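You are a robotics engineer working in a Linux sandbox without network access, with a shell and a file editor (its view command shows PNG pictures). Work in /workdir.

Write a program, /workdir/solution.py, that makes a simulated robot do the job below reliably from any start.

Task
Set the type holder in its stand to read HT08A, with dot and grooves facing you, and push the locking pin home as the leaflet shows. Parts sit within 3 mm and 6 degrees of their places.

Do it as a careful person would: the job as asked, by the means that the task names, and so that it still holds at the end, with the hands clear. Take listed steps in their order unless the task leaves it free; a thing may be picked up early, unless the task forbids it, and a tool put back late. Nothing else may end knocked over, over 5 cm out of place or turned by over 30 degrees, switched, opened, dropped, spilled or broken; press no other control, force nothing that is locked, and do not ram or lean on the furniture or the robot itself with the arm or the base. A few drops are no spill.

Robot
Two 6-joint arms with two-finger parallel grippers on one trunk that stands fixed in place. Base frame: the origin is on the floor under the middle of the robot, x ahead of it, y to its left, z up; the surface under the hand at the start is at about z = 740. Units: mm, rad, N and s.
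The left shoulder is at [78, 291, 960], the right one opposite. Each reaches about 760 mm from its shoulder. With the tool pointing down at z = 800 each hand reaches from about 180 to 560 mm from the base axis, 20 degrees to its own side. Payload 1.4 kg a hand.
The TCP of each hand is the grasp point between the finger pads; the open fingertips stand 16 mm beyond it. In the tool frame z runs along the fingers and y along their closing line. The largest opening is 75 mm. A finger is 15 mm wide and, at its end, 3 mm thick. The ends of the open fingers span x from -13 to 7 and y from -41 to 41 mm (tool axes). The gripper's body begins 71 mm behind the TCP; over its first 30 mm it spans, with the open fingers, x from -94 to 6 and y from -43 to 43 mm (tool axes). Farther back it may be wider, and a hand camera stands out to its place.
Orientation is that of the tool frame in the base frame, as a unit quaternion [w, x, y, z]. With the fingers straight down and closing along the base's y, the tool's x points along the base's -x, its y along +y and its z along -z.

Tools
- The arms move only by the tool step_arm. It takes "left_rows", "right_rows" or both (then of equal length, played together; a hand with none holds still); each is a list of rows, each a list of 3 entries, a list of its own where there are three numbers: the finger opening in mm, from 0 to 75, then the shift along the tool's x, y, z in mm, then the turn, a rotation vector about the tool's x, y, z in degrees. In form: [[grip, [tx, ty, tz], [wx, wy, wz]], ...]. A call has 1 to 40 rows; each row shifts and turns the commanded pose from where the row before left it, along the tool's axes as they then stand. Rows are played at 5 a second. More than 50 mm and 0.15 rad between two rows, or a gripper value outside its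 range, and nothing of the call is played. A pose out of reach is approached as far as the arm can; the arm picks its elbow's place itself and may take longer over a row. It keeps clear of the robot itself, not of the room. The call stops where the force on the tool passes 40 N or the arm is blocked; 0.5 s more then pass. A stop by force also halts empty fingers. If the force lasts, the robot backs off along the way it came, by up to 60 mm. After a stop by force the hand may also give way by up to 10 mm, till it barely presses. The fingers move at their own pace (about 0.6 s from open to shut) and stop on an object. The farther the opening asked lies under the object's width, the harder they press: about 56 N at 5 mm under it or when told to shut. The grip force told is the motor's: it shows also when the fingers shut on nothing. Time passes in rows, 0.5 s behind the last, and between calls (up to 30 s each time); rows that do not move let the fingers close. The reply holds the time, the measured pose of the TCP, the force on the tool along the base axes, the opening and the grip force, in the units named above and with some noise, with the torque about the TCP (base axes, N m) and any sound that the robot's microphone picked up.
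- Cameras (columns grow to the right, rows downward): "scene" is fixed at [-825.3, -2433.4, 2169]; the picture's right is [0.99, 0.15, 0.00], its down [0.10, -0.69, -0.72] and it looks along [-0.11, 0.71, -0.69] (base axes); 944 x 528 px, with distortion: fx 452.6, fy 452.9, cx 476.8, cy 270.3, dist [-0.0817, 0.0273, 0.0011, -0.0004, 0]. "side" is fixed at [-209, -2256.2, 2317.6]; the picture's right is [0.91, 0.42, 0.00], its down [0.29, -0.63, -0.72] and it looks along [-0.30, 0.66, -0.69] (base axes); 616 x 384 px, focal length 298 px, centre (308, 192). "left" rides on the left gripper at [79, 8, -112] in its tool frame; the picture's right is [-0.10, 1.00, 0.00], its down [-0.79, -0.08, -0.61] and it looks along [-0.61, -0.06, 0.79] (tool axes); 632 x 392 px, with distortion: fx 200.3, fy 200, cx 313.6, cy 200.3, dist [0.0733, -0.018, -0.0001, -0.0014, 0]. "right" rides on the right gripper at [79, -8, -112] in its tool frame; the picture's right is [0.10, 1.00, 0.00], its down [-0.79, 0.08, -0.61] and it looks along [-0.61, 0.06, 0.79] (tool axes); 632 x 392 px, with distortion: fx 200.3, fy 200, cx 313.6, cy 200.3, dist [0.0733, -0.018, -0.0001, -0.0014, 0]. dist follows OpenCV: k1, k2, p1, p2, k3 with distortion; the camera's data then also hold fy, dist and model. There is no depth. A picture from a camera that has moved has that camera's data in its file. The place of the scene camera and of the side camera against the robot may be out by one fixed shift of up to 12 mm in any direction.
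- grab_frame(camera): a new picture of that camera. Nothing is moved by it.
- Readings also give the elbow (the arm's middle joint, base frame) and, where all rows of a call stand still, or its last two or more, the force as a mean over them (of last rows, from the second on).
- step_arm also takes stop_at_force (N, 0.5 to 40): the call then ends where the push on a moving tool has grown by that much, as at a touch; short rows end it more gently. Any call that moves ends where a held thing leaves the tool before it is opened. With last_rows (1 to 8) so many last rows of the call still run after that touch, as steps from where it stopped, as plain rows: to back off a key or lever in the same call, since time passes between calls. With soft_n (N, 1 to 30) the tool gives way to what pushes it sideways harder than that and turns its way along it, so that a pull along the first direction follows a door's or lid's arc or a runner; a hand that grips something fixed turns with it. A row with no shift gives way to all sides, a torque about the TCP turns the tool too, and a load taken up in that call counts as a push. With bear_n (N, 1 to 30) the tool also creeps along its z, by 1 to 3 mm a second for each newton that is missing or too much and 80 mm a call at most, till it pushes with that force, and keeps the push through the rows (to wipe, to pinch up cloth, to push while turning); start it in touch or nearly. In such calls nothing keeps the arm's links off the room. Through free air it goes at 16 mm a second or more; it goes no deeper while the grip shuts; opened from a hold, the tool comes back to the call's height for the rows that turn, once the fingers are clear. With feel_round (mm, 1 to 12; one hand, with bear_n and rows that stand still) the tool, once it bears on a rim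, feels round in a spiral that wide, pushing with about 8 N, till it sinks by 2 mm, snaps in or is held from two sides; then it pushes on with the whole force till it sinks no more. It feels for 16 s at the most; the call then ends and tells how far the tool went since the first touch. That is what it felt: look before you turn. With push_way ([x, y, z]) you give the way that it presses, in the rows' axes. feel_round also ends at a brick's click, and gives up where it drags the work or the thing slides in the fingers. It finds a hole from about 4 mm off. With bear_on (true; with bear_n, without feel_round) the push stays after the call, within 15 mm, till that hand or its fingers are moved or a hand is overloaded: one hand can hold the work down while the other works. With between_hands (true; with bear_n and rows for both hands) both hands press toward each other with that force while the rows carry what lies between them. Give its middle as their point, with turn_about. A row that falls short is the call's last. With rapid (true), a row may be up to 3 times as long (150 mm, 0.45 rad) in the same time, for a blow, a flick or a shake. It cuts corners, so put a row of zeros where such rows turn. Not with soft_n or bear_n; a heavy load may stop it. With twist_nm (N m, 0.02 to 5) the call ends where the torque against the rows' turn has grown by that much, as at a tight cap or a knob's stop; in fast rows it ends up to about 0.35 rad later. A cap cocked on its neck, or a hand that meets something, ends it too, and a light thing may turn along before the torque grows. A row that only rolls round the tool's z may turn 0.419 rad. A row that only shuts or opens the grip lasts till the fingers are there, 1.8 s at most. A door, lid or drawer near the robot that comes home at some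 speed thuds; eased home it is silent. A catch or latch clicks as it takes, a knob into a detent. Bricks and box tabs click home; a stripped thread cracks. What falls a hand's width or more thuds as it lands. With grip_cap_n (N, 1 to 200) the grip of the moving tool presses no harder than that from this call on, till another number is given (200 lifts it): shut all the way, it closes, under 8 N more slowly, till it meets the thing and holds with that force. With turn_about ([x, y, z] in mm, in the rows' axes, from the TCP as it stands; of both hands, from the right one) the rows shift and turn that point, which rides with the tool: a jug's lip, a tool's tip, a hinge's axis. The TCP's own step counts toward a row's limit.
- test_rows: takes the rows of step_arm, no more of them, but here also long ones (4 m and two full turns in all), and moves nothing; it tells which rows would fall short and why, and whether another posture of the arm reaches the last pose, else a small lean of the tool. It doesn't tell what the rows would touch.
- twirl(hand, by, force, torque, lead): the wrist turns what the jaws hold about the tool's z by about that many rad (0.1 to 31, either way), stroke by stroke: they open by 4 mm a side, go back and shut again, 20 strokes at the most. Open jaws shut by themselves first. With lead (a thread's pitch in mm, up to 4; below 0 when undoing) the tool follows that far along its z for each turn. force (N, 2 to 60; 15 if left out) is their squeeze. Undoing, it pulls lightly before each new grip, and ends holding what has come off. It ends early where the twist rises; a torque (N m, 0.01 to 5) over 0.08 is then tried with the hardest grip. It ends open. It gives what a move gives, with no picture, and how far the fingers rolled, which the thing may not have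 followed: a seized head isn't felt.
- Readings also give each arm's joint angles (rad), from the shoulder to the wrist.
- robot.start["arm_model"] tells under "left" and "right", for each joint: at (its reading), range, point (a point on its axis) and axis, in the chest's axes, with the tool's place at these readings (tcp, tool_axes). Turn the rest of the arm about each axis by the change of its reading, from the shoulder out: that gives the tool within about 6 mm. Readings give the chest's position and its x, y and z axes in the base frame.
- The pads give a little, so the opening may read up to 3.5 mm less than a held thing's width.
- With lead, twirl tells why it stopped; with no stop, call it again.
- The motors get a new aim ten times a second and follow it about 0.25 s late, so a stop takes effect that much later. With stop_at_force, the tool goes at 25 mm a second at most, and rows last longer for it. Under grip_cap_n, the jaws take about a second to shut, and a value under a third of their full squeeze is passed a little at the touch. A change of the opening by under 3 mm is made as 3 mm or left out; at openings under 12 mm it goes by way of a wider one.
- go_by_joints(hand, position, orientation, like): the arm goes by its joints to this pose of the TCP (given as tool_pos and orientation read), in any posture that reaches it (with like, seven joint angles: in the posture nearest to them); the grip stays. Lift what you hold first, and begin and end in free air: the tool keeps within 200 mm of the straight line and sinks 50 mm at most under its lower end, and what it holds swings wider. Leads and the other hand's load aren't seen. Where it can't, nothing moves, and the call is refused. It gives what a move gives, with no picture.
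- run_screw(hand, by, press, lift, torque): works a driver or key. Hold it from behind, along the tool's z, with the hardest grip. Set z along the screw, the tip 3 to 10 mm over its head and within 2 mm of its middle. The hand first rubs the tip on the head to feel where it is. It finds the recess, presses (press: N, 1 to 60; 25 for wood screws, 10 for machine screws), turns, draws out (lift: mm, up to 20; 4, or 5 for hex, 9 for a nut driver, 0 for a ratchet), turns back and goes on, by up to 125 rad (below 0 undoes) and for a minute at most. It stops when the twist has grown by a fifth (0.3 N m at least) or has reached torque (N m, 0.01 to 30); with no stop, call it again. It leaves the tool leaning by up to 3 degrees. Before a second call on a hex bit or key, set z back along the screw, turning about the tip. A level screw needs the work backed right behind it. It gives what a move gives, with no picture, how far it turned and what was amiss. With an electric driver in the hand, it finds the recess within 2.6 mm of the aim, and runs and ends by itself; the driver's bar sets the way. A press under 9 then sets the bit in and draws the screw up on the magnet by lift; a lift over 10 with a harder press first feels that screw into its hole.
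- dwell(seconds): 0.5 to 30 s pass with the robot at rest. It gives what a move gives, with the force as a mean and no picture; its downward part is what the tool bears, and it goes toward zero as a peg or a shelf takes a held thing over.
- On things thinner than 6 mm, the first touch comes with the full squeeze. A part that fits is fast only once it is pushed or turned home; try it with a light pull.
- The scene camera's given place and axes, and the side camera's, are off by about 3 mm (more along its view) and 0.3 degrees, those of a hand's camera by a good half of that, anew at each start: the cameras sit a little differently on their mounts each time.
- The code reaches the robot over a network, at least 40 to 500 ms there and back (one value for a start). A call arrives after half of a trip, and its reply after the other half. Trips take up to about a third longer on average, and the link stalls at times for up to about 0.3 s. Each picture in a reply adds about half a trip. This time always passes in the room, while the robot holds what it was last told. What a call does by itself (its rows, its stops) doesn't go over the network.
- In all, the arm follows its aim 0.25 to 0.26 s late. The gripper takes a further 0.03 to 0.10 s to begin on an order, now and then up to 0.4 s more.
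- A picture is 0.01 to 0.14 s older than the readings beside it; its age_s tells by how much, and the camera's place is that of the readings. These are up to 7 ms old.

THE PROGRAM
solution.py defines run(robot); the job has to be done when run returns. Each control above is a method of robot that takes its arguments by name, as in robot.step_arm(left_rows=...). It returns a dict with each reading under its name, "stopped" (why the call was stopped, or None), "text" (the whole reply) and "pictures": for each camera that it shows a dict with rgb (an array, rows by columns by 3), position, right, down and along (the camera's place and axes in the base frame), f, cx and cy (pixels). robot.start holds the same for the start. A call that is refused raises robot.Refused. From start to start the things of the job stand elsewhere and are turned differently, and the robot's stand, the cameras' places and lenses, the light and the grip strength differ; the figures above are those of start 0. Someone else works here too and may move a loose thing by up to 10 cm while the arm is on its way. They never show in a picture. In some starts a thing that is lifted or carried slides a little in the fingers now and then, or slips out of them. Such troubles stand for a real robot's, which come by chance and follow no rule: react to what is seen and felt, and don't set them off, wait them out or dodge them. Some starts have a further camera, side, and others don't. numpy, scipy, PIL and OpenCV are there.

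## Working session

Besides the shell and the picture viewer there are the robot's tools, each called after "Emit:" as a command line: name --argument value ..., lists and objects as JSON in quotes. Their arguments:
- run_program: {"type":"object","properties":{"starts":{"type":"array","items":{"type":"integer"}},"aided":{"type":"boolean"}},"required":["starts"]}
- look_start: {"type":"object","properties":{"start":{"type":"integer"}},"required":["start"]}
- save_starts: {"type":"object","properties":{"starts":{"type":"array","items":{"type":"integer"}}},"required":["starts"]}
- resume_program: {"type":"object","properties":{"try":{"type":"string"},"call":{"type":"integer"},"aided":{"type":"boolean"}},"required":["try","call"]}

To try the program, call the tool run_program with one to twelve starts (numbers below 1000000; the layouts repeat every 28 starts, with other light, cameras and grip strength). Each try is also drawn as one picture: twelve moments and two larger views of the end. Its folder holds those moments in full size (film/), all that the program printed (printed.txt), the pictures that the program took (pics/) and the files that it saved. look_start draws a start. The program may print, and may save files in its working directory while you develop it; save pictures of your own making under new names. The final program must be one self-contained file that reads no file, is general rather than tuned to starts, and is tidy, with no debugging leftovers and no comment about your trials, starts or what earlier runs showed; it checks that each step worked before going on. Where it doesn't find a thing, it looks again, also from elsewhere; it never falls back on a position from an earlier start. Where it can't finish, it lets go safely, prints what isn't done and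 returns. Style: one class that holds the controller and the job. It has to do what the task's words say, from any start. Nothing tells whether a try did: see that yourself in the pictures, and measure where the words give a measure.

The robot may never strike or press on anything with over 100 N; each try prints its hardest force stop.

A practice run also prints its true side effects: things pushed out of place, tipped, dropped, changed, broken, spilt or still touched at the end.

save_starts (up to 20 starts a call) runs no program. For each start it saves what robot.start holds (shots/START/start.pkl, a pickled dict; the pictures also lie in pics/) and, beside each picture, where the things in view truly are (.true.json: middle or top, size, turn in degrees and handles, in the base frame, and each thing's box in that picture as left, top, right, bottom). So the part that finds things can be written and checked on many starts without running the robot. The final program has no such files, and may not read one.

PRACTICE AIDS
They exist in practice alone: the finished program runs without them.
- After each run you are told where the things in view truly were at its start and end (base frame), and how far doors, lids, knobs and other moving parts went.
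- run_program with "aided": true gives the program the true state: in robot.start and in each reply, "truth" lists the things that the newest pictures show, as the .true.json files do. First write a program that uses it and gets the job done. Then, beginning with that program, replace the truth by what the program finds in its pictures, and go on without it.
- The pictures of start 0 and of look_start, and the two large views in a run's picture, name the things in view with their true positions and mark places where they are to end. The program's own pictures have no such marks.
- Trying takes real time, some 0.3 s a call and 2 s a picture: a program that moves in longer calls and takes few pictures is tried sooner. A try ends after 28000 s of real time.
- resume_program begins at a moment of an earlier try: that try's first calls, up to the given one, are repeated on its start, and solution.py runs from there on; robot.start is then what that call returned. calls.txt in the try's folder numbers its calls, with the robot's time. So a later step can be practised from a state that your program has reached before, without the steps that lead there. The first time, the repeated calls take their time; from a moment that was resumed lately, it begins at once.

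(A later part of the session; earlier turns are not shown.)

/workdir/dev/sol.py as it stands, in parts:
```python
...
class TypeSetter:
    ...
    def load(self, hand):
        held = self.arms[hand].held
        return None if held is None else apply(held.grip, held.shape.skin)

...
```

View /workdir/pics/ends.png

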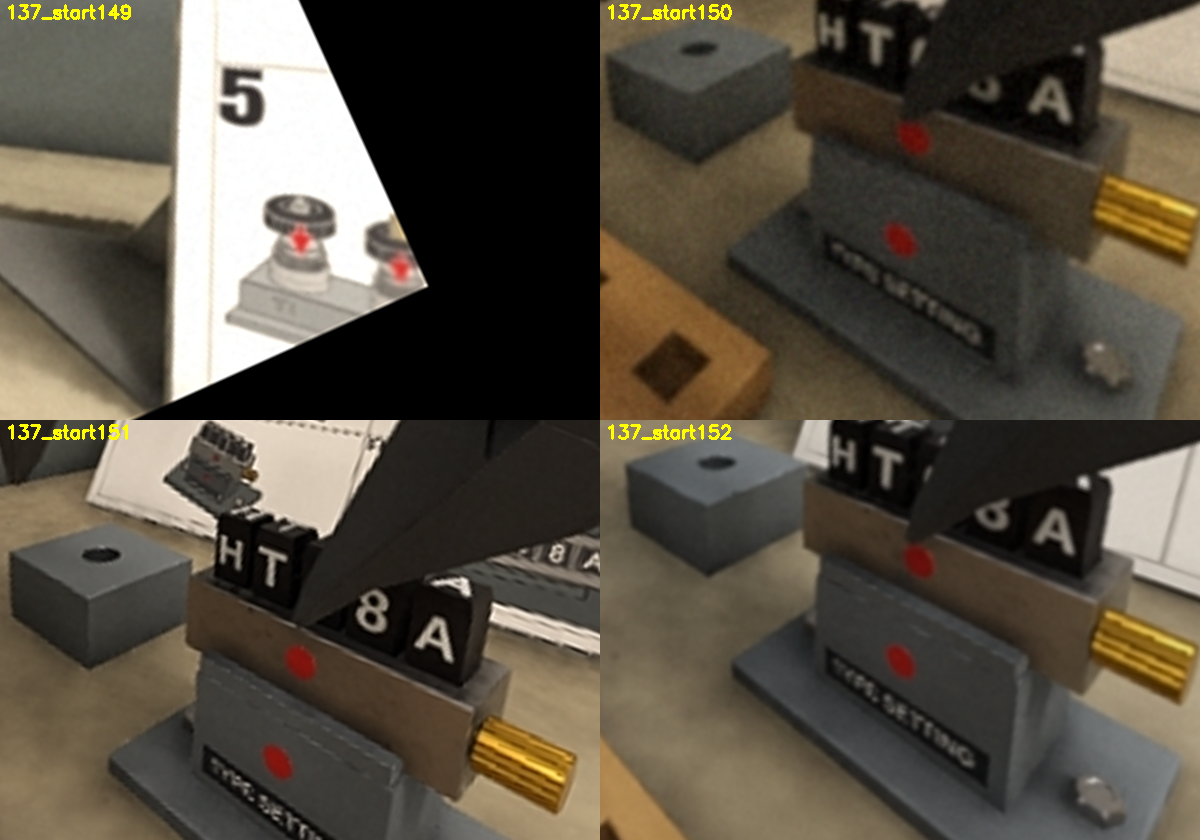

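Emit:
run_program --starts '[153,154,155,157]'

```text
start 153: the program ran to its end; ended at 822 s after 418 calls; force stops 0; side effects: none; picture: runs/138_start153/film.png
truly, at the start (base frame, mm): type holder middle [481.0, 222.0, 773.0], turned 60.0 degrees; figure eight type middle [446.0, 295.0, 761.0], turned 14.0 degrees; letter a type middle [374.0, 245.0, 761.0], turned -81.0 degrees; letter h type middle [472.0, -67.0, 761.0], turned -46.0 degrees; figure zero type middle [298.0, 29.0, 761.0], turned 75.0 degrees; letter t type middle [457.0, 33.0, 761.0], turned 129.0 degrees; locking pin middle [430.0, -185.0, 745.0], turned 4.0 degrees; letter v type middle [367.0, 169.0, 767.0], turned -90.0 degrees; letter x type middle [367.0, 77.0, 767.0], turned -90.0 degrees; letter m type middle [413.0, 123.0, 767.0], turned -90.0 degrees; type block middle [390.0, 100.0, 748.0], turned -90.0 degrees; pin rest middle [400.0, -95.0, 752.0], turned -90.0 degrees; medium collet middle [365.0, -265.0, 760.0], turned -90.0 degrees; holder block middle [550.0, 200.0, 759.0], turned -90.0 degrees; chuck body middle [455.0, -268.0, 779.0], turned -90.0 degrees; small collet middle [365.0, -330.0, 760.0], turned -90.0 degrees
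truly, at the end (base frame, mm): type holder middle [520.0, 51.0, 784.0], turned -89.0 degrees; figure eight type middle [520.0, 34.0, 818.0], turned -90.0 degrees; letter a type middle [520.0, 17.0, 818.0], turned -89.0 degrees; letter h type middle [519.0, 84.0, 818.0], turned -89.0 degrees; figure zero type middle [520.0, 51.0, 818.0], turned -90.0 degrees; letter t type middle [520.0, 68.0, 818.0], turned -89.0 degrees; locking pin middle [512.0, 39.0, 805.0], turned -89.0 degrees; large collet middle [365.0, -395.0, 760.0], turned -90.0 degrees; small collet middle [365.0, -330.0, 760.0], turned -90.0 degrees; medium collet middle [365.0, -265.0, 760.0], turned -90.0 degrees; knurled nut middle [370.0, -475.0, 752.0], turned -90.0 degrees; chuck body middle [455.0, -268.0, 779.0], turned -90.0 degrees; letter v type middle [367.0, 169.0, 767.0], turned -90.0 degrees; chuck body middle [525.0, -268.0, 779.0], turned -90.0 degrees; letter m type middle [413.0, 123.0, 767.0], turned -90.0 degrees; chuck block middle [525.0, -268.0, 755.0], turned -90.0 degrees
the type A didn't go in
The holder reads HT08A and is locked.

start 154: the program ran to its end; ended at 1032 s after 522 calls; force stops 0; side effects: none; picture: runs/138_start154/film.png
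truly, at the start (base frame, mm): type holder middle [551.0, 281.0, 773.0], turned -112.0 degrees; figure eight type middle [572.0, 180.0, 761.0], turned -5.0 degrees; letter a type middle [399.0, 73.0, 758.0], turned 58.0 degrees; letter h type middle [460.0, 277.0, 761.0], turned 95.0 degrees; figure zero type middle [467.0, -35.0, 747.0], turned 81.0 degrees; letter t type middle [547.0, 66.0, 761.0], turned 35.0 degrees; locking pin middle [252.0, 151.0, 745.0], turned -47.0 degrees; letter v type middle [317.0, 169.0, 767.0], turned -90.0 degrees; letter m type middle [363.0, 123.0, 767.0], turned -90.0 degrees; pin rest middle [350.0, -95.0, 752.0], turned -90.0 degrees; letter x type middle [317.0, 77.0, 767.0], turned -90.0 degrees; type block middle [340.0, 100.0, 748.0], turned -90.0 degrees; holder block middle [500.0, 200.0, 759.0], turned -90.0 degrees; medium collet middle [315.0, -265.0, 760.0], turned -90.0 degrees; chuck body middle [405.0, -268.0, 779.0], turned -90.0 degrees; small collet middle [315.0, -330.0, 760.0], turned -90.0 degrees
truly, at the end (base frame, mm): type holder middle [470.0, 51.0, 784.0], turned -91.0 degrees; figure eight type middle [470.0, 33.0, 818.0], turned -91.0 degrees; letter a type middle [470.0, 17.0, 818.0], turned -91.0 degrees; letter h type middle [470.0, 85.0, 818.0], turned -91.0 degrees; figure zero type middle [470.0, 51.0, 818.0], turned -91.0 degrees; letter t type middle [470.0, 68.0, 818.0], turned -90.0 degrees; locking pin middle [463.0, 40.0, 805.0], turned -91.0 degrees; large collet middle [315.0, -395.0, 760.0], turned -90.0 degrees; small collet middle [315.0, -330.0, 760.0], turned -90.0 degrees; medium collet middle [315.0, -265.0, 760.0], turned -90.0 degrees; chuck body middle [405.0, -268.0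, 779.0], turned -90.0 degrees; knurled nut middle [320.0, -475.0, 752.0], turned -90.0 degrees; letter v type middle [317.0, 170.0, 767.0], turned -90.0 degrees; chuck body middle [475.0, -268.0, 779.0], turned -90.0 degrees; chuck block middle [475.0, -268.0, 755.0], turned -90.0 degrees; letter m type middle [364.0, 124.0, 767.0], turned -90.0 degrees
the type 0 is not where it was
the right arm stopped short: out of reach
The holder reads HT08A and is locked.

start 155: the program ran to its end; ended at 934 s after 449 calls; force stops 0; side effects: none; picture: runs/138_start155/film.png
truly, at the start (base frame, mm): type holder middle [504.0, 127.0, 773.0], turned -47.0 degrees; figure eight type middle [319.0, -182.0, 761.0], turned 61.0 degrees; letter a type middle [254.0, -167.0, 761.0], turned 120.0 degrees; letter h type middle [262.0, -95.0, 761.0], turned -25.0 degrees; figure zero type middle [396.0, -42.0, 761.0], turned 158.0 degrees; letter t type middle [369.0, 165.0, 761.0], turned 137.0 degrees; locking pin middle [283.0, -5.0, 745.0], turned 66.0 degrees; letter m type middle [304.0, 163.0, 767.0], turned -82.0 degrees; letter x type middle [264.0, 111.0, 767.0], turned -82.0 degrees; letter v type middle [252.0, 202.0, 767.0], turned -82.0 degrees; type block middle [284.0, 137.0, 748.0], turned -82.0 degrees; holder block middle [450.0, 200.0, 759.0], turned -90.0 degrees; chuck body middle [355.0, -268.0, 779.0], turned -90.0 degrees; medium collet middle [265.0, -265.0, 760.0], turned -90.0 degrees; pin rest middle [319.0, -55.0, 752.0], turned -82.0 degrees; chuck body middle [425.0, -268.0, 779.0], turned -90.0 degrees
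truly, at the end (base frame, mm): type holder middle [420.0, 51.0, 784.0], turned -90.0 degrees; figure eight type middle [419.0, 33.0, 818.0], turned -90.0 degrees; letter a type middle [420.0, 16.0, 818.0], turned -90.0 degrees; letter h type middle [420.0, 85.0, 818.0], turned -90.0 degrees; figure zero type middle [420.0, 50.0, 818.0], turned -90.0 degrees; letter t type middle [420.0, 68.0, 818.0], turned -91.0 degrees; locking pin middle [412.0, 40.0, 805.0], turned -91.0 degrees; large collet middle [265.0, -395.0, 760.0], turned -90.0 degrees; small collet middle [265.0, -330.0, 760.0], turned -90.0 degrees; chuck body middle [355.0, -268.0, 779.0], turned -90.0 degrees; medium collet middle [265.0, -265.0, 760.0], turned -90.0 degrees; knurled nut middle [270.0, -475.0, 752.0], turned -90.0 degrees; chuck body middle [425.0, -268.0, 779.0], turned -90.0 degrees; chuck block middle [425.0, -268.0, 755.0], turned -90.0 degrees; chuck body middle [495.0, -268.0, 779.0], turned -90.0 degrees; type block middle [284.0, 137.0, 748.0], turned -82.0 degrees
The holder reads HT08A and is locked.

start 157: the program ran to its end; ended at 1048 s after 437 calls; force stops 0; side effects: none; picture: runs/138_start157/film.png
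truly, at the start (base frame, mm): type holder middle [518.0, 135.0, 773.0], turned 86.0 degrees; figure eight type middle [484.0, -120.0, 761.0], turned -135.0 degrees; letter a type middle [463.0, 156.0, 761.0], turned 36.0 degrees; letter h type middle [624.0, 37.0, 761.0], turned 47.0 degrees; figure zero type middle [474.0, 238.0, 761.0], turned -49.0 degrees; letter t type middle [336.0, -163.0, 761.0], turned 159.0 degrees; locking pin middle [506.0, -34.0, 750.0], turned 125.0 degrees; letter v type middle [367.0, 169.0, 767.0], turned -90.0 degrees; large collet middle [365.0, -395.0, 760.0], turned -90.0 degrees; letter m type middle [413.0, 123.0, 767.0], turned -90.0 degrees; small collet middle [365.0, -330.0, 760.0], turned -90.0 degrees; knurled nut middle [370.0, -475.0, 752.0], turned -90.0 degrees; letter x type middle [367.0, 77.0, 767.0], turned -90.0 degrees; type block middle [390.0, 100.0, 748.0], turned -90.0 degrees; medium collet middle [365.0, -265.0, 760.0], turned -90.0 degrees; chuck body middle [455.0, -268.0, 779.0], turned -90.0 degrees
truly, at the end (base frame, mm): type holder middle [520.0, 51.0, 784.0], turned -90.0 degrees; figure eight type middle [520.0, 34.0, 818.0], turned -90.0 degrees; letter a type middle [520.0, 17.0, 818.0], turned -91.0 degrees; letter h type middle [520.0, 85.0, 818.0], turned -92.0 degrees; figure zero type middle [520.0, 50.0, 818.0], turned -91.0 degrees; letter t type middle [520.0, 68.0, 818.0], turned -90.0 degrees; locking pin middle [512.0, 39.0, 805.0], turned -90.0 degrees; large collet middle [365.0, -395.0, 760.0], turned -90.0 degrees; small collet middle [365.0, -330.0, 760.0], turned -90.0 degrees; medium collet middle [365.0, -265.0, 760.0], turned -90.0 degrees; knurled nut middle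 [370.0, -475.0, 752.0], turned -90.0 degrees; letter v type middle [367.0, 169.0, 767.0], turned -90.0 degrees; chuck body middle [455.0, -268.0, 779.0], turned -90.0 degrees; letter m type middle [413.0, 123.0, 767.0], turned -90.0 degrees; chuck body middle [525.0, -268.0, 779.0], turned -90.0 degrees; letter x type middle [367.0, 77.0, 767.0], turned -90.0 degrees
The holder reads HT08A and is locked.
```

Emit:
run_program --starts '[158,217,190,195]'

```text
start 158: the program ran to its end; ended at 1969 s after 901 calls; force stops 1, the hardest at 40 N; side effects: none; picture: runs/139_start158/film.png
truly, at the start (base frame, mm): type holder middle [569.0, 415.0, 773.0], turned -80.0 degrees; figure eight type middle [495.0, 104.0, 769.0], turned 41.0 degrees; letter a type middle [381.0, -96.0, 761.0], turned 94.0 degrees; letter h type middle [330.0, 76.0, 761.0], turned -150.0 degrees; figure zero type middle [489.0, 386.0, 761.0], turned -121.0 degrees; letter t type middle [487.0, 2.0, 761.0], turned -77.0 degrees; locking pin middle [442.0, 74.0, 745.0], turned -179.0 degrees; knurled nut middle [320.0, -375.0, 752.0], turned -90.0 degrees; large collet middle [315.0, -295.0, 760.0], turned -90.0 degrees; letter v type middle [317.0, 269.0, 767.0], turned -90.0 degrees; small collet middle [315.0, -230.0, 760.0], turned -90.0 degrees; letter m type middle [363.0, 223.0, 767.0], turned -90.0 degrees; letter x type middle [317.0, 177.0, 767.0], turned -90.0 degrees; type block middle [340.0, 200.0, 748.0], turned -90.0 degrees; medium collet middle [315.0, -165.0, 760.0], turned -90.0 degrees; chuck body middle [405.0, -168.0, 779.0], turned -90.0 degrees
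truly, at the end (base frame, mm): type holder middle [470.0, 150.0, 784.0], turned -90.0 degrees; figure eight type middle [470.0, 133.0, 818.0], turned -90.0 degrees; letter a type middle [470.0, 116.0, 818.0], turned -90.0 degrees; letter h type middle [470.0, 185.0, 818.0], turned -91.0 degrees; figure zero type middle [470.0, 150.0, 818.0], turned -90.0 degrees; letter t type middle [470.0, 168.0, 818.0], turned -91.0 degrees; locking pin middle [462.0, 139.0, 805.0], turned -91.0 degrees; letter v type middle [317.0, 269.0, 767.0], turned -90.0 degrees; knurled nut middle [320.0, -375.0, 752.0], turned -90.0 degrees; large collet middle [315.0, -295.0, 760.0], turned -90.0 degrees; letter m type middle [363.0, 223.0, 767.0], turned -90.0 degrees; small collet middle [315.0, -230.0, 760.0], turned -90.0 degrees; letter x type middle [317.0, 177.0, 767.0], turned -90.0 degrees; type block middle [340.0, 200.0, 748.0], turned -90.0 degrees; chuck body middle [405.0, -168.0, 779.0], turned -90.0 degrees; medium collet middle [315.0, -165.0, 760.0], turned -90.0 degrees
the holder is not in the grip
the right arm stopped short: stopped in row 3 (right hand): the force on the tool passed its limit at 40 N (the readings are from after the stop); the commanded pose is now the measured one
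the holder is not in the grip
the left arm stopped short: stopped in row 15 (left hand): the held thing left the tool; the commanded pose is now the measured one
the type 0 is not in the grip
the right arm stopped short: stopped in row 8 (right hand): the held thing left the tool; the commanded pose is now the measured one
the pin is not in the grip
The holder reads HT08A and is locked.

start 217: the program ran to its end; ended at 1062 s after 472 calls; force stops 0; side effects: none; picture: runs/139_start217/film.png
truly, at the start (base frame, mm): type holder middle [469.0, 91.0, 773.0], turned -108.0 degrees; figure eight type middle [244.0, -30.0, 761.0], turned 129.0 degrees; letter a type middle [401.0, 105.0, 769.0], turned -122.0 degrees; letter h type middle [188.0, 67.0, 761.0], turned 175.0 degrees; figure zero type middle [317.0, 291.0, 761.0], turned 89.0 degrees; letter t type middle [476.0, 294.0, 761.0], turned -64.0 degrees; locking pin middle [198.0, 152.0, 745.0], turned 106.0 degrees; letter x type middle [267.0, 77.0, 767.0], turned -90.0 degrees; letter m type middle [313.0, 123.0, 767.0], turned -90.0 degrees; type block middle [290.0, 100.0, 748.0], turned -90.0 degrees; pin rest middle [300.0, -95.0, 752.0], turned -90.0 degrees; letter v type middle [267.0, 169.0, 767.0], turned -90.0 degrees; holder block middle [450.0, 200.0, 759.0], turned -90.0 degrees; medium collet middle [265.0, -265.0, 760.0], turned -90.0 degrees; chuck body middle [355.0, -268.0, 779.0], turned -90.0 degrees; chuck body middle [425.0, -268.0, 779.0], turned -90.0 degrees
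truly, at the end (base frame, mm): type holder middle [420.0, 51.0, 784.0], turned -90.0 degrees; figure eight type middle [420.0, 33.0, 818.0], turned -90.0 degrees; letter a type middle [420.0, 17.0, 818.0], turned -90.0 degrees; letter h type middle [420.0, 85.0, 818.0], turned -91.0 degrees; figure zero type middle [420.0, 51.0, 818.0], turned -90.0 degrees; letter t type middle [420.0, 68.0, 818.0], turned -90.0 degrees; locking pin middle [413.0, 38.0, 805.0], turned -90.0 degrees; large collet middle [265.0, -395.0, 760.0], turned -90.0 degrees; small collet middle [265.0, -330.0, 760.0], turned -90.0 degrees; chuck body middle [355.0, -268.0, 779.0], turned -90.0 degrees; medium collet middle [265.0, -265.0, 760.0], turned -90.0 degrees; chuck body middle [425.0, -268.0, 779.0], turned -90.0 degrees; knurled nut middle [270.0, -475.0, 752.0], turned -90.0 degrees; chuck block middle [425.0, -268.0, 755.0], turned -90.0 degrees; chuck body middle [495.0, -268.0, 779.0], turned -90.0 degrees; holder block middle [450.0, 200.0, 759.0], turned -90.0 degrees
the type A didn't go in
the left arm stopped short: out of reach
The holder reads HT08A and is locked.

start 190: the program ran to its end; ended at 824 s after 375 calls; force stops 0; side effects: none; picture: runs/139_start190/film.png
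truly, at the start (base frame, mm): type holder middle [620.0, -70.0, 773.0], turned 158.0 degrees; figure eight type middle [351.0, 26.0, 761.0], turned -129.0 degrees; letter a type middle [534.0, 255.0, 761.0], turned 73.0 degrees; letter h type middle [522.0, 191.0, 761.0], turned 168.0 degrees; figure zero type middle [370.0, 235.0, 761.0], turned 74.0 degrees; letter t type middle [337.0, -76.0, 761.0], turned -41.0 degrees; locking pin middle [426.0, -77.0, 745.0], turned -96.0 degrees; large collet middle [415.0, -395.0, 760.0], turned -90.0 degrees; knurled nut middle [420.0, -475.0, 752.0], turned -90.0 degrees; small collet middle [415.0, -330.0, 760.0], turned -90.0 degrees; letter v type middle [417.0, 169.0, 767.0], turned -90.0 degrees; medium collet middle [415.0, -265.0, 760.0], turned -90.0 degrees; letter x type middle [417.0, 77.0, 767.0], turned -90.0 degrees; letter m type middle [463.0, 123.0, 767.0], turned -90.0 degrees; type block middle [440.0, 100.0, 748.0], turned -90.0 degrees; chuck body middle [505.0, -268.0, 779.0], turned -90.0 degrees
truly, at the end (base frame, mm): type holder middle [570.0, 51.0, 784.0], turned -90.0 degrees; figure eight type middle [570.0, 34.0, 818.0], turned -91.0 degrees; letter a type middle [569.0, 16.0, 818.0], turned -90.0 degrees; letter h type middle [570.0, 85.0, 818.0], turned -90.0 degrees; figure zero type middle [569.0, 51.0, 818.0], turned -90.0 degrees; letter t type middle [570.0, 68.0, 818.0], turned -90.0 degrees; locking pin middle [562.0, 40.0, 805.0], turned -90.0 degrees; large collet middle [415.0, -395.0, 760.0], turned -90.0 degrees; small collet middle [415.0, -330.0, 760.0], turned -90.0 degrees; medium collet middle [415.0, -265.0, 760.0], turned -90.0 degrees; knurled nut middle [420.0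, -475.0, 752.0], turned -90.0 degrees; chuck body middle [505.0, -268.0, 779.0], turned -90.0 degrees; letter v type middle [417.0, 169.0, 767.0], turned -90.0 degrees; chuck body middle [575.0, -268.0, 779.0], turned -90.0 degrees; letter m type middle [463.0, 123.0, 767.0], turned -90.0 degrees; chuck block middle [575.0, -268.0, 755.0], turned -90.0 degrees
no free way back for the right arm
The holder reads HT08A and is locked.

start 195: the program ran to its end; ended at 1004 s after 426 calls; force stops 0; side effects: type holder on the floor; picture: runs/139_start195/film.png
truly, at the start (base frame, mm): type holder middle [349.0, 41.0, 773.0], turned -112.0 degrees; figure eight type middle [633.0, 109.0, 761.0], turned -109.0 degrees; letter a type middle [525.0, 182.0, 761.0], turned 95.0 degrees; letter h type middle [344.0, -57.0, 761.0], turned -154.0 degrees; figure zero type middle [402.0, -46.0, 761.0], turned 108.0 degrees; letter t type middle [413.0, -126.0, 761.0], turned 26.0 degrees; locking pin middle [494.0, -160.0, 745.0], turned 26.0 degrees; letter v type middle [417.0, 169.0, 767.0], turned -90.0 degrees; letter x type middle [417.0, 77.0, 767.0], turned -90.0 degrees; letter m type middle [463.0, 123.0, 767.0], turned -90.0 degrees; type block middle [440.0, 100.0, 748.0], turned -90.0 degrees; medium collet middle [415.0, -265.0, 760.0], turned -90.0 degrees; pin rest middle [488.0, -77.0, 752.0], turned -119.0 degrees; chuck body middle [505.0, -268.0, 779.0], turned -90.0 degrees; small collet middle [415.0, -330.0, 760.0], turned -90.0 degrees; chuck body middle [575.0, -268.0, 779.0], turned -90.0 degrees
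truly, at the end (base frame, mm): type holder middle [202.0, 389.0, 13.0], turned -71.0 degrees; figure eight type middle [633.0, 109.0, 761.0], turned -109.0 degrees; letter a type middle [525.0, 182.0, 761.0], turned 95.0 degrees; letter h type middle [344.0, -57.0, 761.0], turned -154.0 degrees; figure zero type middle [402.0, -46.0, 761.0], turned 108.0 degrees; letter t type middle [413.0, -126.0, 761.0], turned 26.0 degrees; locking pin middle [494.0, -160.0, 745.0], turned 26.0 degrees; large collet middle [415.0, -395.0, 760.0], turned -90.0 degrees; small collet middle [415.0, -330.0, 760.0], turned -90.0 degrees; medium collet middle [415.0, -265.0, 760.0], turned -90.0 degrees; knurled nut middle [420.0, -475.0, 752.0], turned -90.0 degrees; chuck body middle [505.0, -268.0, 779.0], turned -90.0 degrees; letter v type middle [417.0, 169.0, 767.0], turned -90.0 degrees; chuck body middle [575.0, -268.0, 779.0], turned -90.0 degrees; chuck block middle [575.0, -268.0, 755.0], turned -90.0 degrees; letter m type middle [463.0, 123.0, 767.0], turned -90.0 degrees
the left arm stopped short: stopped in row 11 (left hand): the held thing left the tool; the commanded pose is now the measured one
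the holder is not in the grip
the holder is not in the grip
the holder is not in the grip
the holder is not where it was
Not in place: holder, type H, type T, type 0, type 8, type A, pin
```

View /workdir/runs/139_start195/film.png

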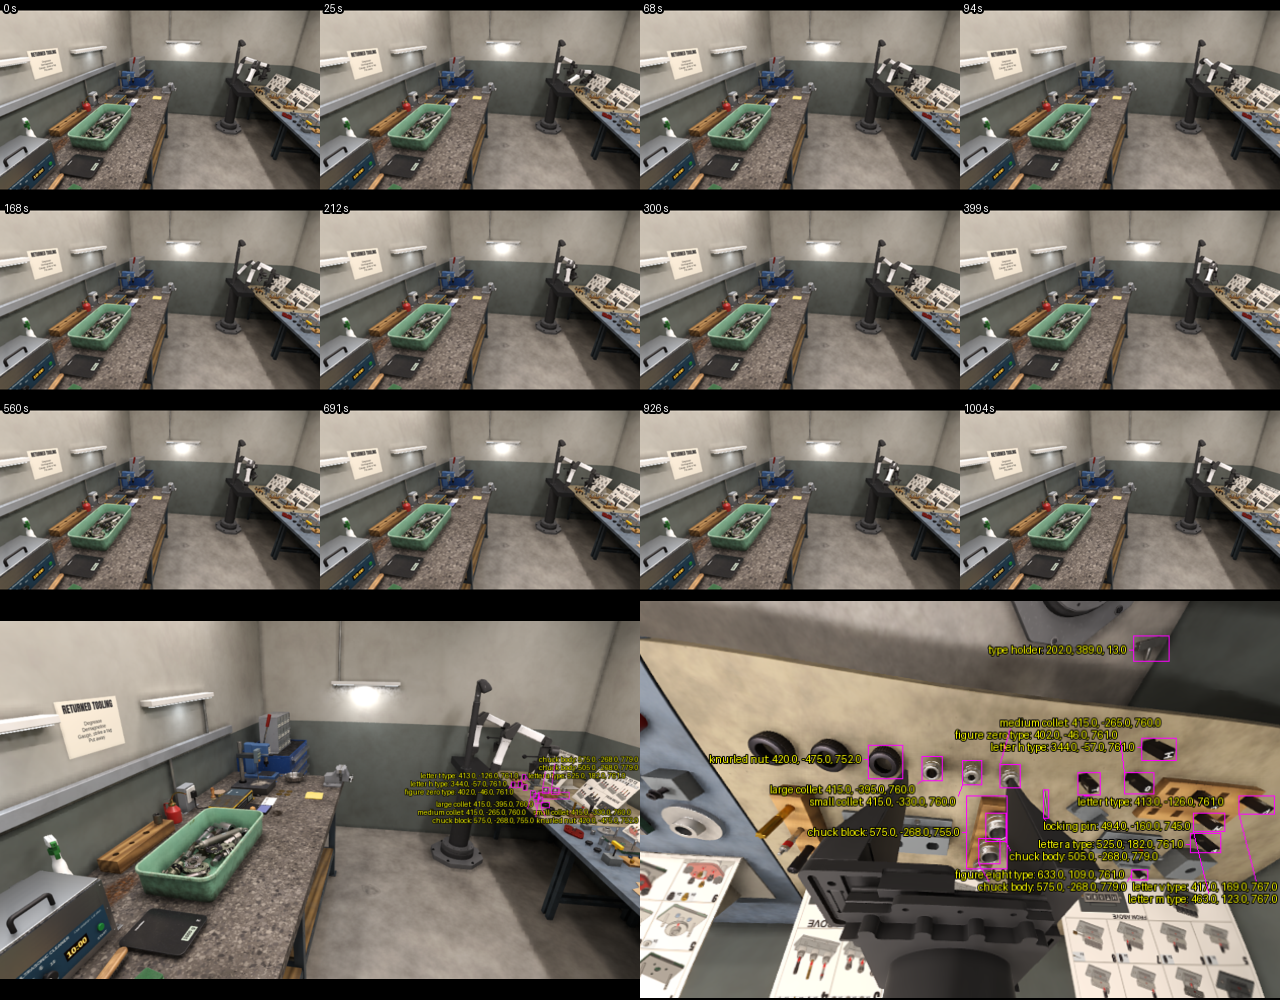

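```bash
cd /workdir && ls runs/139_start195 && wc -l runs/139_start195/calls.txt && cut -c1-150 runs/139_start195/calls.txt | sed -n 1,8p && grep -n -i "left the tool\|thud\|stopped" runs/139_start195/calls.txt | cut -c1-200 | head; cat dev/loader.py; cat L; cat E
```

```text
calls.txt
film
film.png
pics
printed.txt
solution.py
426 runs/139_start195/calls.txt
1 2.9 s step_arm
2 8.1 s step_arm
3 9.2 s step_arm
4 9.3 s grab_frame
5 14.0 s step_arm
6 15.1 s step_arm
7 15.3 s grab_frame
8 19.6 s step_arm
import sys
sys.path.insert(0,'/workdir/dev')
from exp import run
#!/bin/bash
# L start [regex] [run]
cd /workdir; d=$(ls -d runs/${3:-}*_start$1 | tail -1); echo $d; cut -c1-175 $d/log.txt | grep -v '^ *[~^]*$' | grep -E "${2:-.}"
#!/bin/bash
# troubles of the newest runs at these starts
for s in "$@"; do d=$(ls -d runs/*_start$s | tail -1); echo "$s: $(grep -v "!! stopped" $d/prints.txt | sed -E "s/stopped in row [0-9]+ \([a-z]+ hand\): //" | cut -c1-70 | sort | uniq -c | sed -E 's/^ +//' | tr '\n' ';') $(grep -c EXC $d/log.txt) exc"; done
```

```bash
cd /workdir && python3 - <<'E'
import glob, cv2, json, numpy as np, re
d='runs/139_start195'
fs = sorted(glob.glob(d+'/pics/*_[lr]*t.png'), key=lambda f:int(f.split('/')[-1].split('_')[0]))
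print(len(fs))
calls=[l.split() for l in open(d+'/calls.txt')]
g=[c for c in calls if c[-1]=='grab_frame']
print(len(g))
k=len(fs)-len(g)
for i,f in enumerate(fs[k:]):
    j=json.load(open(f[:-4]+'.json'))
    p=np.array(j['position']); a=np.array(j['along'])
    t=(750-p[2])/a[2]
    if 18<i<95: print(i, g[i][0], g[i][1], f.split('/')[-1], p.round().astype(int), (p+t*a)[:2].round().astype(int), end=' | ' if i%2 else '\n')
E
```

```text
138
136
19 62 116.3 079_left.png [ 188  187 1037] [511 482] | 20 64 150.5 082_left.png [334  32 976] [364  55]
21 66 152.2 084_left.png [334  31 967] [362  53] | 22 83 177.2 103_left.png [513  62 974] [528  32]
23 85 180.1 106_left.png [434 133 983] [435 100] | 24 87 183.7 108_left.png [296 160 953] [296 131]
25 89 187.1 111_left.png [285  38 991] [408  28] | 26 91 190.6 113_left.png [304 -85 969] [407  51]
27 93 193.6 115_left.png [ 400  -22 1007] [576  30] | 28 97 206.4 120_right.png [ 286 -175 1014] [ 434 -215]
29 100 212.5 124_right.png [ 114  -34 1011] [801 218] | 30 103 218.3 127_right.png [398 -95 968] [ 593 -459]
31 106 223.6 130_right.png [ 362   15 1026] [499  83] | 32 109 231.9 134_right.png [ 300  -82 1025] [244 -41]
33 112 236.8 138_right.png [ 519   15 1045] [530 107] | 34 115 242.7 141_right.png [ 274 -318 1023] [149 222]
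35 119 252.4 146_left.png [ 186  317 1000] [361 192] | 36 122 259.1 149_left.png [ 367  365 1019] [364 202]
37 125 263.6 153_left.png [ 493  352 1022] [563 223] | 38 128 267.9 156_left.png [509 277 999] [578  17]
39 131 272.6 159_left.png [ 323  155 1031] [391  40] | 40 134 277.3 163_left.png [537 131 982] [ 431 -119]
41 137 285.2 166_left.png [ 143   16 1010] [544 211] | 42 140 291.1 169_left.png [483 216 954] [423 565]
43 144 304.5 174_left.png [ 333  210 1023] [216 249] | 44 147 309.7 177_left.png [ 210  186 1048] [423 463]
45 149 322.4 180_right.png [629 -75 971] [556 104] | 46 152 333.8 183_left.png [ 591  193 1007] [545 138]
47 154 337.1 185_left.png [479 151 968] [573 124] | 48 156 340.3 188_left.png [464  49 991] [607 151]
49 158 343.1 190_left.png [454 -82 946] [600  71] | 50 161 354.3 193_right.png [598 -76 979] [441 203]
51 165 380.6 198_right.png [ 345 -203 1033] [ 357 -236] | 52 168 386.9 201_right.png [ 117   17 1036] [569 -30]
53 171 392.1 204_right.png [ 400   86 1041] [448  48] | 54 174 400.4 208_right.png [ 246 -104 1020] [315 -18]
55 177 405.5 211_right.png [ 480  -22 1011] [593 177] | 56 180 411.2 214_right.png [ 457 -319  947] [435 258]
57 183 416.1 217_right.png [ 534 -223 1016] [586 160] | 58 186 421.4 221_right.png [ 216 -322 1013] [389 291]
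59 190 430.0 225_left.png [205 342 971] [367  30] | 60 193 437.6 228_left.png [ 424  364 1002] [270 187]
61 196 442.1 231_left.png [ 550  306 1029] [493 230] | 62 199 447.1 235_left.png [ 354  105 1044] [347 108]
63 202 454.9 238_left.png [ 146   73 1032] [458  51] | 64 205 461.4 241_left.png [ 421   37 1006] [667  32]
65 208 466.6 244_left.png [428 207 970] [528 468] | 66 211 471.4 248_left.png [ 273  206 1032] [293 251]
67 214 476.8 251_left.png [ 164  206 1013] [713 510] | 68 216 499.4 254_left.png [586 177 921] [ 736 -231]
69 218 502.2 256_left.png [625 184 856] [715 -63] | 70 232 528.0 271_left.png [ 583   19 1032] [725  58]
71 234 530.8 273_left.png [ 588  122 1021] [721 161] | 72 235 531.2 274_left.png [ 588  122 1021] [721 161]
73 236 531.7 275_left.png [ 588  122 1022] [721 161] | 74 238 534.5 277_left.png [ 583   19 1029] [723  57]
75 241 546.0 280_right.png [ 587  -67 1008] [722 -28] | 76 244 554.8 283_right.png [ 270 -187 1004] [ 470 -207]
77 247 560.9 287_right.png [ 120  -55 1005] [809 346] | 78 250 566.6 290_right.png [ 382 -111  974] [ 620 -403]
79 253 571.9 293_right.png [ 369    1 1012] [558 150] | 80 256 580.2 296_right.png [ 314  -66 1022] [223 -58]
81 259 585.5 299_right.png [ 292 -307 1033] [ 99 139] | 82 263 595.8 304_left.png [ 193  274 1012] [348 202]
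83 266 601.5 307_left.png [ 348  353 1024] [392 221] | 84 269 606.0 310_left.png [ 473  349 1017] [599 222]
85 272 610.3 313_left.png [492 280 988] [628 -16] | 86 275 615.0 316_left.png [ 306  163 1023] [424  15]
87 278 622.7 319_left.png [ 151   -4 1010] [537 284] | 88 280 641.3 322_left.png [539 323 950] [705  97]
89 282 644.2 324_left.png [591 324 886] [704 171] | 90 295 663.7 338_left.png [ 623  257 1007] [697 204]
91 296 664.1 339_left.png [ 623  257 1007] [697 204] | 92 298 667.7 341_left.png [616 339 968] [676  28]
93 300 671.5 343_left.png [581 215 996] [629 145] | 94 303 681.7 346_left.png [604  84 961] [712 440]
```

```bash
cd /workdir && cat > /tmp/m.py <<'E'
import sys, cv2, numpy as np
d=sys.argv[1]; names=sys.argv[2:]
ims=[]
import glob
for n in names:
    f=glob.glob(f'{d}/pics/{n}_*.png')[0]
    im=cv2.imread(f); cv2.putText(im,n,(5,20),0,0.7,(0,255,255),2); ims.append(im)
while len(ims)%3: ims.append(0*ims[0])
cv2.imwrite('pics/m.png', np.vstack([np.hstack(ims[i:i+3]) for i in range(0,len(ims),3)]))
E
python3 /tmp/m.py runs/139_start195 084 103 180 183 254 256 271 273 277 322 324 338; python3 - <<'E'
import glob, json, numpy as np
d='/workdir/runs/139_start195'
fs = sorted(glob.glob(d+'/pics/*_[lr]*t.png'), key=lambda f:int(f.split('/')[-1].split('_')[0]))
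calls=[l.split() for l in open(d+'/calls.txt')]
g=[c for c in calls if c[-1]=='grab_frame']
for i,f in enumerate(fs[2:]):
    j=json.load(open(f[:-4]+'.json'))
    p=np.array(j['position']); a=np.array(j['along'])
    t=(750-p[2])/a[2]
    if 94<i<115: print(i, g[i][0], g[i][1], f.split('/')[-1], p.round().astype(int), (p+t*a)[:2].round().astype(int), end=' | ' if i%2 else '\n')
E
```

```text
95 304 682.1 347_left.png [604  84 961] [712 440] | 96 308 697.3 352_right.png [ 129   33 1051] [486 -61]
97 311 702.4 355_right.png [ 419   95 1042] [421  38] | 98 314 710.7 358_right.png [ 223  -99 1013] [343 -21]
99 317 715.6 361_right.png [ 466  -51 1001] [649 185] | 100 320 721.3 364_right.png [ 435 -315  951] [505 196]
101 323 726.2 367_right.png [ 515 -227 1005] [650 221] | 102 327 736.6 372_left.png [221 352 961] [341 -30]
103 330 745.5 375_left.png [442 353 996] [232 200] | 104 333 751.9 378_left.png [ 158   89 1040] [415  19]
105 336 758.4 381_left.png [413  53 993] [713   6] | 106 339 763.5 384_left.png [414 249 979] [547 460]
107 342 768.7 387_left.png [ 253  215 1027] [317 243] | 108 345 774.0 391_left.png [ 155  198 1004] [856 445]
109 349 795.2 395_right.png [ 256 -197  992] [ 510 -182] | 110 352 801.2 398_right.png [ 133  -71 1005] [757 454]
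111 355 806.9 401_right.png [ 370 -128  980] [ 625 -344] | 112 358 812.2 404_right.png [ 366  -48 1004] [523 138]
113 361 820.5 408_right.png [ 325  -46 1018] [208 -82] | 114 365 832.1 412_left.png [ 204  231 1018] [324 201]
```

View /workdir/pics/m.png

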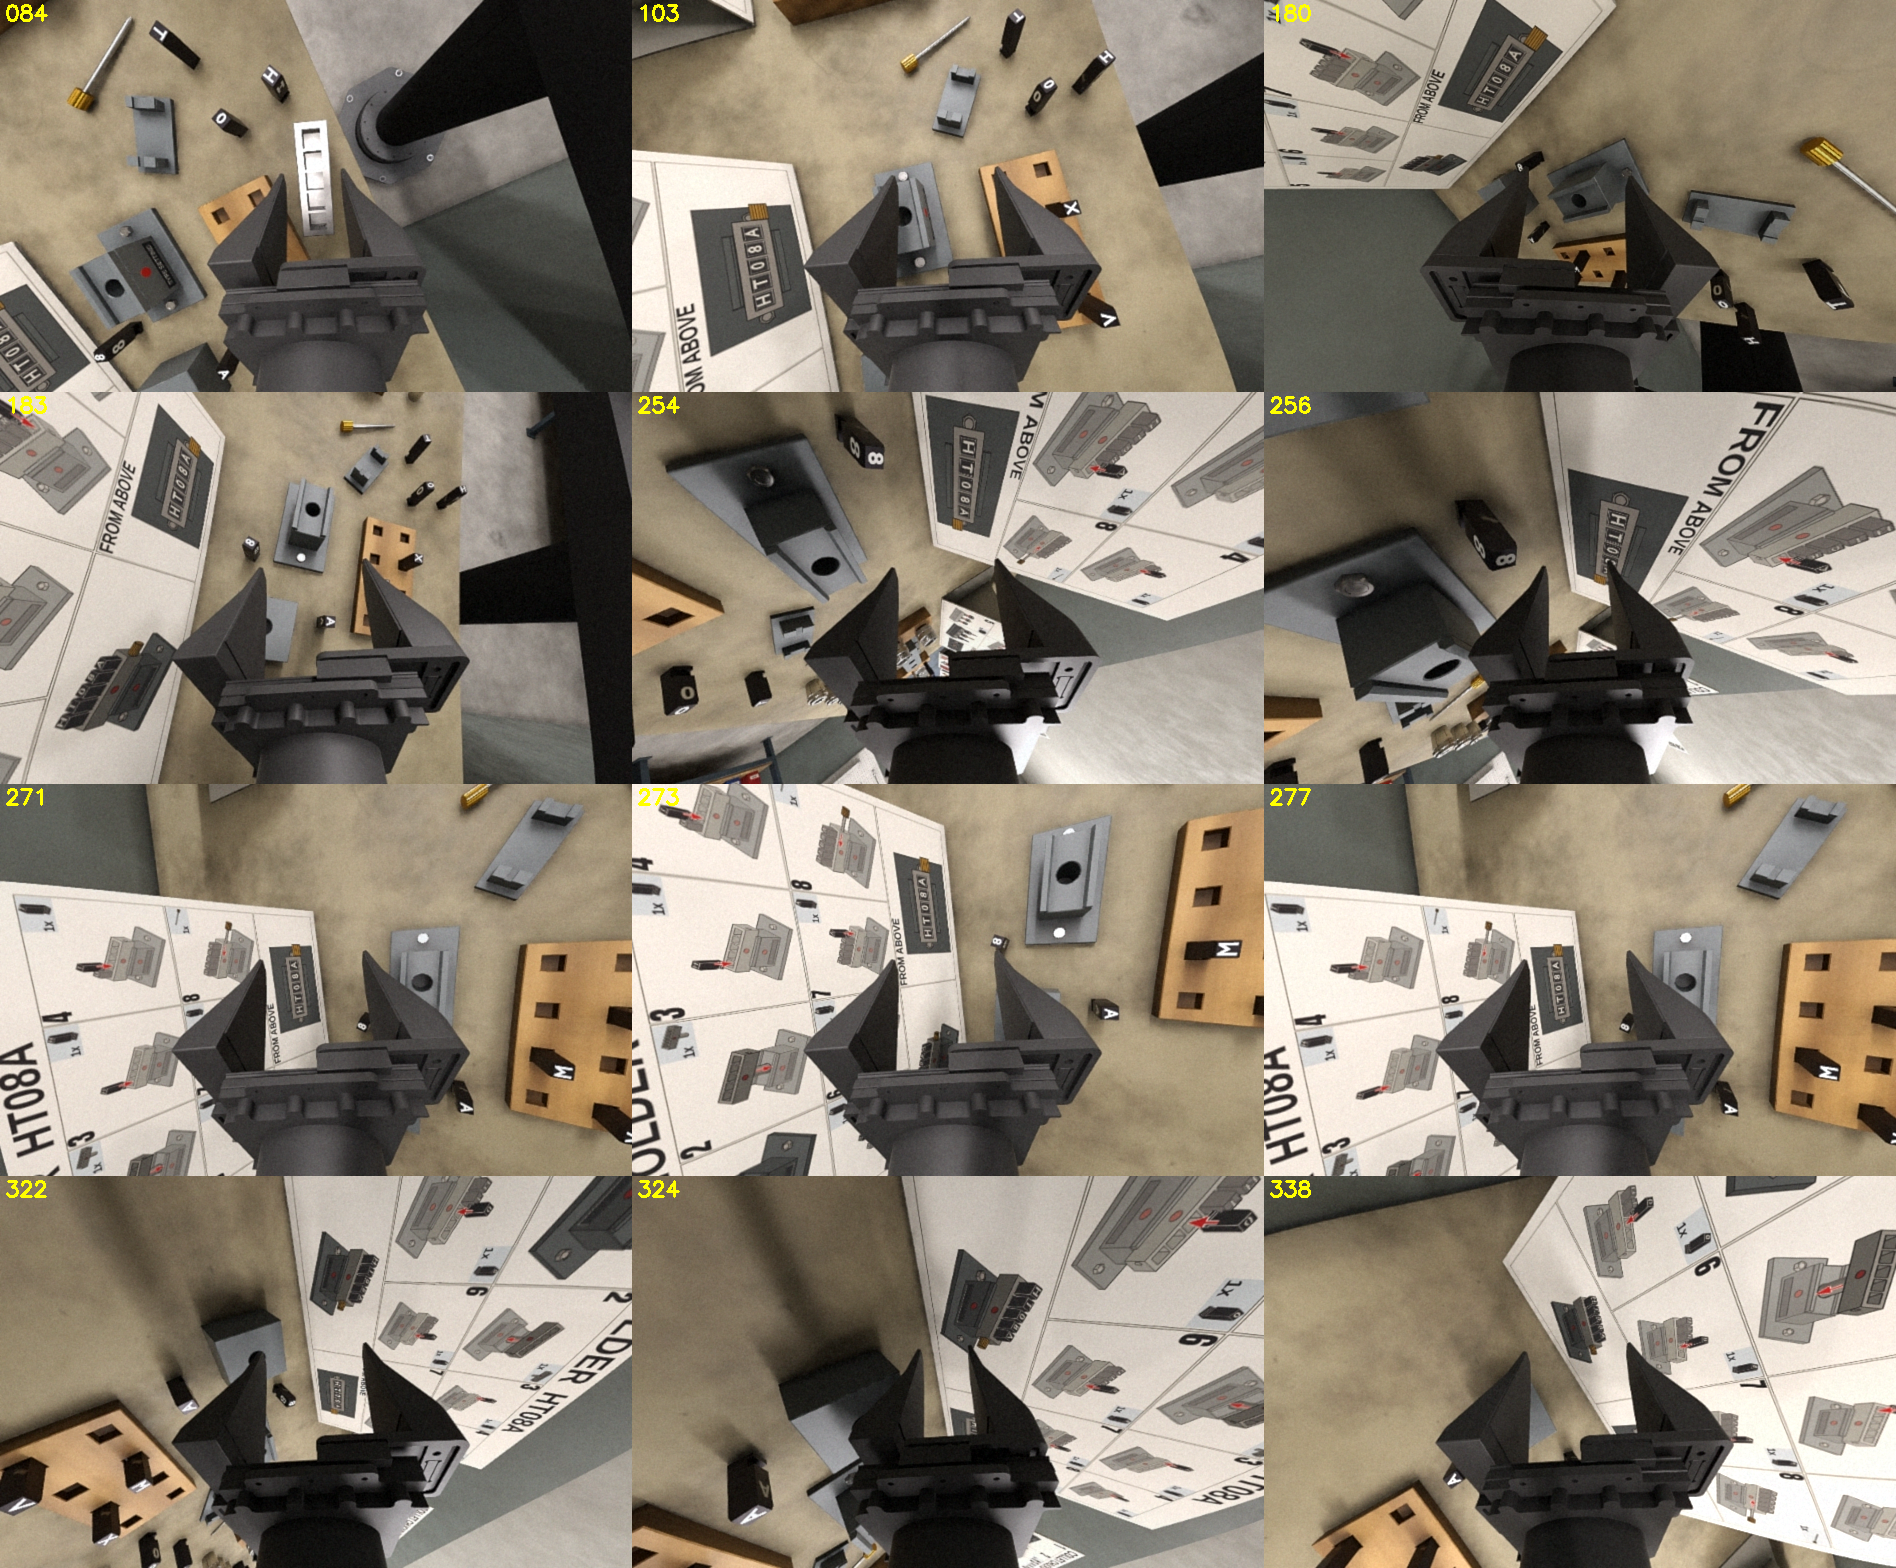

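```bash
cd /workdir && sed -n 64,84p runs/139_start195/calls.txt | tr '\n' ';'; echo; cat > /tmp/pl.py <<'E'
import glob, json, numpy as np, sys
d=sys.argv[1]; a0,a1=map(int,sys.argv[2:4])
fs = sorted(glob.glob(d+'/pics/*_[lr]*t.png'), key=lambda f:int(f.split('/')[-1].split('_')[0]))
calls=[l.split() for l in open(d+'/calls.txt')]
g=[c for c in calls if c[-1]=='grab_frame']
for i,f in enumerate(fs[2:]):
    j=json.load(open(f[:-4]+'.json'))
    p=np.array(j['position']); a=np.array(j['along'])
    t=(750-p[2])/a[2]
    if a0<=i<a1: print(i, g[i][0], g[i][1], f.split('/')[-1][:-4], p.round().astype(int), (p+t*a)[:2].round().astype(int), end=' | ' if i%2 else '\n')
E
python3 /tmp/pl.py runs/139_start158 19 85
```

```text
64 150.5 s grab_frame;65 152.0 s step_arm;66 152.2 s grab_frame;67 154.4 s step_arm;68 155.5 s step_arm;69 156.6 s step_arm;70 157.7 s step_arm;71 158.8 s step_arm;72 159.8 s step_arm;73 161.6 s step_arm;74 162.8 s step_arm;75 163.9 s step_arm;76 165.5 s step_arm;77 168.3 s step_arm;78 169.4 s step_arm;79 172.3 s step_arm;80 173.6 s step_arm;81 174.5 s go_by_joints;82 177.1 s step_arm;83 177.2 s grab_frame;84 179.9 s step_arm;
19 62 116.9 080_left [ 187  186 1036] [511 482] | 20 66 157.1 085_right [ 296 -185 1022] [ 430 -225]
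21 69 163.3 089_right [ 119  -32 1017] [741 155] | 22 72 169.2 092_right [ 412 -107  969] [ 561 -460]
23 75 174.5 096_right [ 379    9 1031] [508  70] | 24 78 182.9 100_right [ 302 -102 1022] [246 -43]
25 81 188.0 103_right [ 527  -12 1035] [536  95] | 26 84 194.0 107_right [ 506 -322  950] [243 228]
27 87 198.8 110_right [ 262 -328 1018] [162 277] | 28 91 208.6 115_left [195 317 998] [383 186]
29 94 214.4 118_left [ 372  361 1015] [383 193] | 30 97 219.0 122_left [ 498  348 1019] [582 207]
31 100 223.5 125_left [ 514  272 1002] [595 -19] | 32 103 228.3 128_left [ 321  151 1028] [395  18]
33 106 233.2 132_left [538 121 984] [ 436 -148] | 34 109 241.2 135_left [ 141    6 1013] [539 189]
35 112 247.3 139_left [494 212 959] [445 545] | 36 115 252.3 142_left [ 338  210 1029] [232 244]
37 118 257.7 145_left [ 213  187 1059] [448 466] | 38 120 269.7 148_left [590 125 983] [601 218]
39 122 273.2 150_left [ 509  218 1001] [625 183] | 40 124 276.2 152_left [375 264 974] [480 235]
41 126 279.5 154_left [362 160 999] [519 259] | 42 128 283.0 156_left [380  32 971] [490 165]
43 130 286.4 159_left [484  44 999] [675 230] | 44 134 321.0 164_right [ 353 -247 1036] [ 351 -269]
45 137 327.4 167_right [ 133   16 1048] [531 -47] | 46 140 332.8 171_right [ 423   70 1046] [448  34]
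47 143 341.1 174_right [ 244 -114 1017] [317 -26] | 48 146 346.4 177_right [ 489  -44 1001] [613 166]
49 149 352.2 181_right [ 446 -332  945] [473 279] | 50 152 357.2 184_right [ 532 -244 1007] [605 170]
51 155 362.6 187_right [ 204 -323 1014] [430 308] | 52 159 371.4 192_left [212 364 967] [392  34]
53 162 377.2 195_left [ 430  361 1002] [289 177] | 54 165 381.8 198_left [ 552  303 1032] [506 215]
55 168 386.8 201_left [ 353  105 1046] [351  89] | 56 171 394.8 205_left [ 143   63 1028] [464  29]
57 174 401.4 208_left [ 423   32 1012] [686  15] | 58 177 406.6 211_left [436 227 971] [547 488]
59 180 411.6 214_left [ 279  207 1034] [309 248] | 60 183 417.1 218_left [ 173  206 1021] [784 524]
61 185 432.5 220_left [460  53 853] [678 209] | 62 187 444.9 223_left [438 162 948] [549  28]
63 189 447.1 225_left [442 162 915] [530  46] | 64 201 467.3 237_left [305 388 901] [435 379]
65 217 508.2 255_right [501  42 857] [-588   -8] | 66 219 510.1 257_right [499  38 838] [-457  -12]
67 234 540.5 273_left [ 611  115 1054] [688   6] | 68 235 540.9 274_left [ 611  115 1054] [688   6]
69 237 544.2 276_left [580 143 980] [533  60] | 70 239 547.4 278_left [556  48 999] [612 -40]
71 241 550.1 280_left [528   1 982] [611 -28] | 72 243 552.7 282_left [ 588   59 1014] [685  29]
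73 247 567.7 286_right [ 278 -193 1012] [ 468 -218] | 74 250 574.0 290_right [ 124  -54 1011] [793 286]
75 253 580.0 293_right [ 395 -120  977] [ 598 -421] | 76 256 585.5 296_right [ 388   -5 1014] [586 140]
77 261 593.8 301_right [ 148   30 1062] [461 -70] | 78 264 599.0 304_right [ 445   27 1042] [424 -26]
79 267 607.3 308_right [ 223 -107 1010] [345 -32] | 80 270 612.3 311_right [469 -71 994] [662 164]
81 273 618.3 314_right [ 423 -327  950] [540 193] | 82 276 623.3 317_right [ 510 -245  995] [678 227]
83 280 633.6 321_left [231 378 964] [366 -25] | 84 283 639.3 325_left [ 448  350 1003] [250 192]
```

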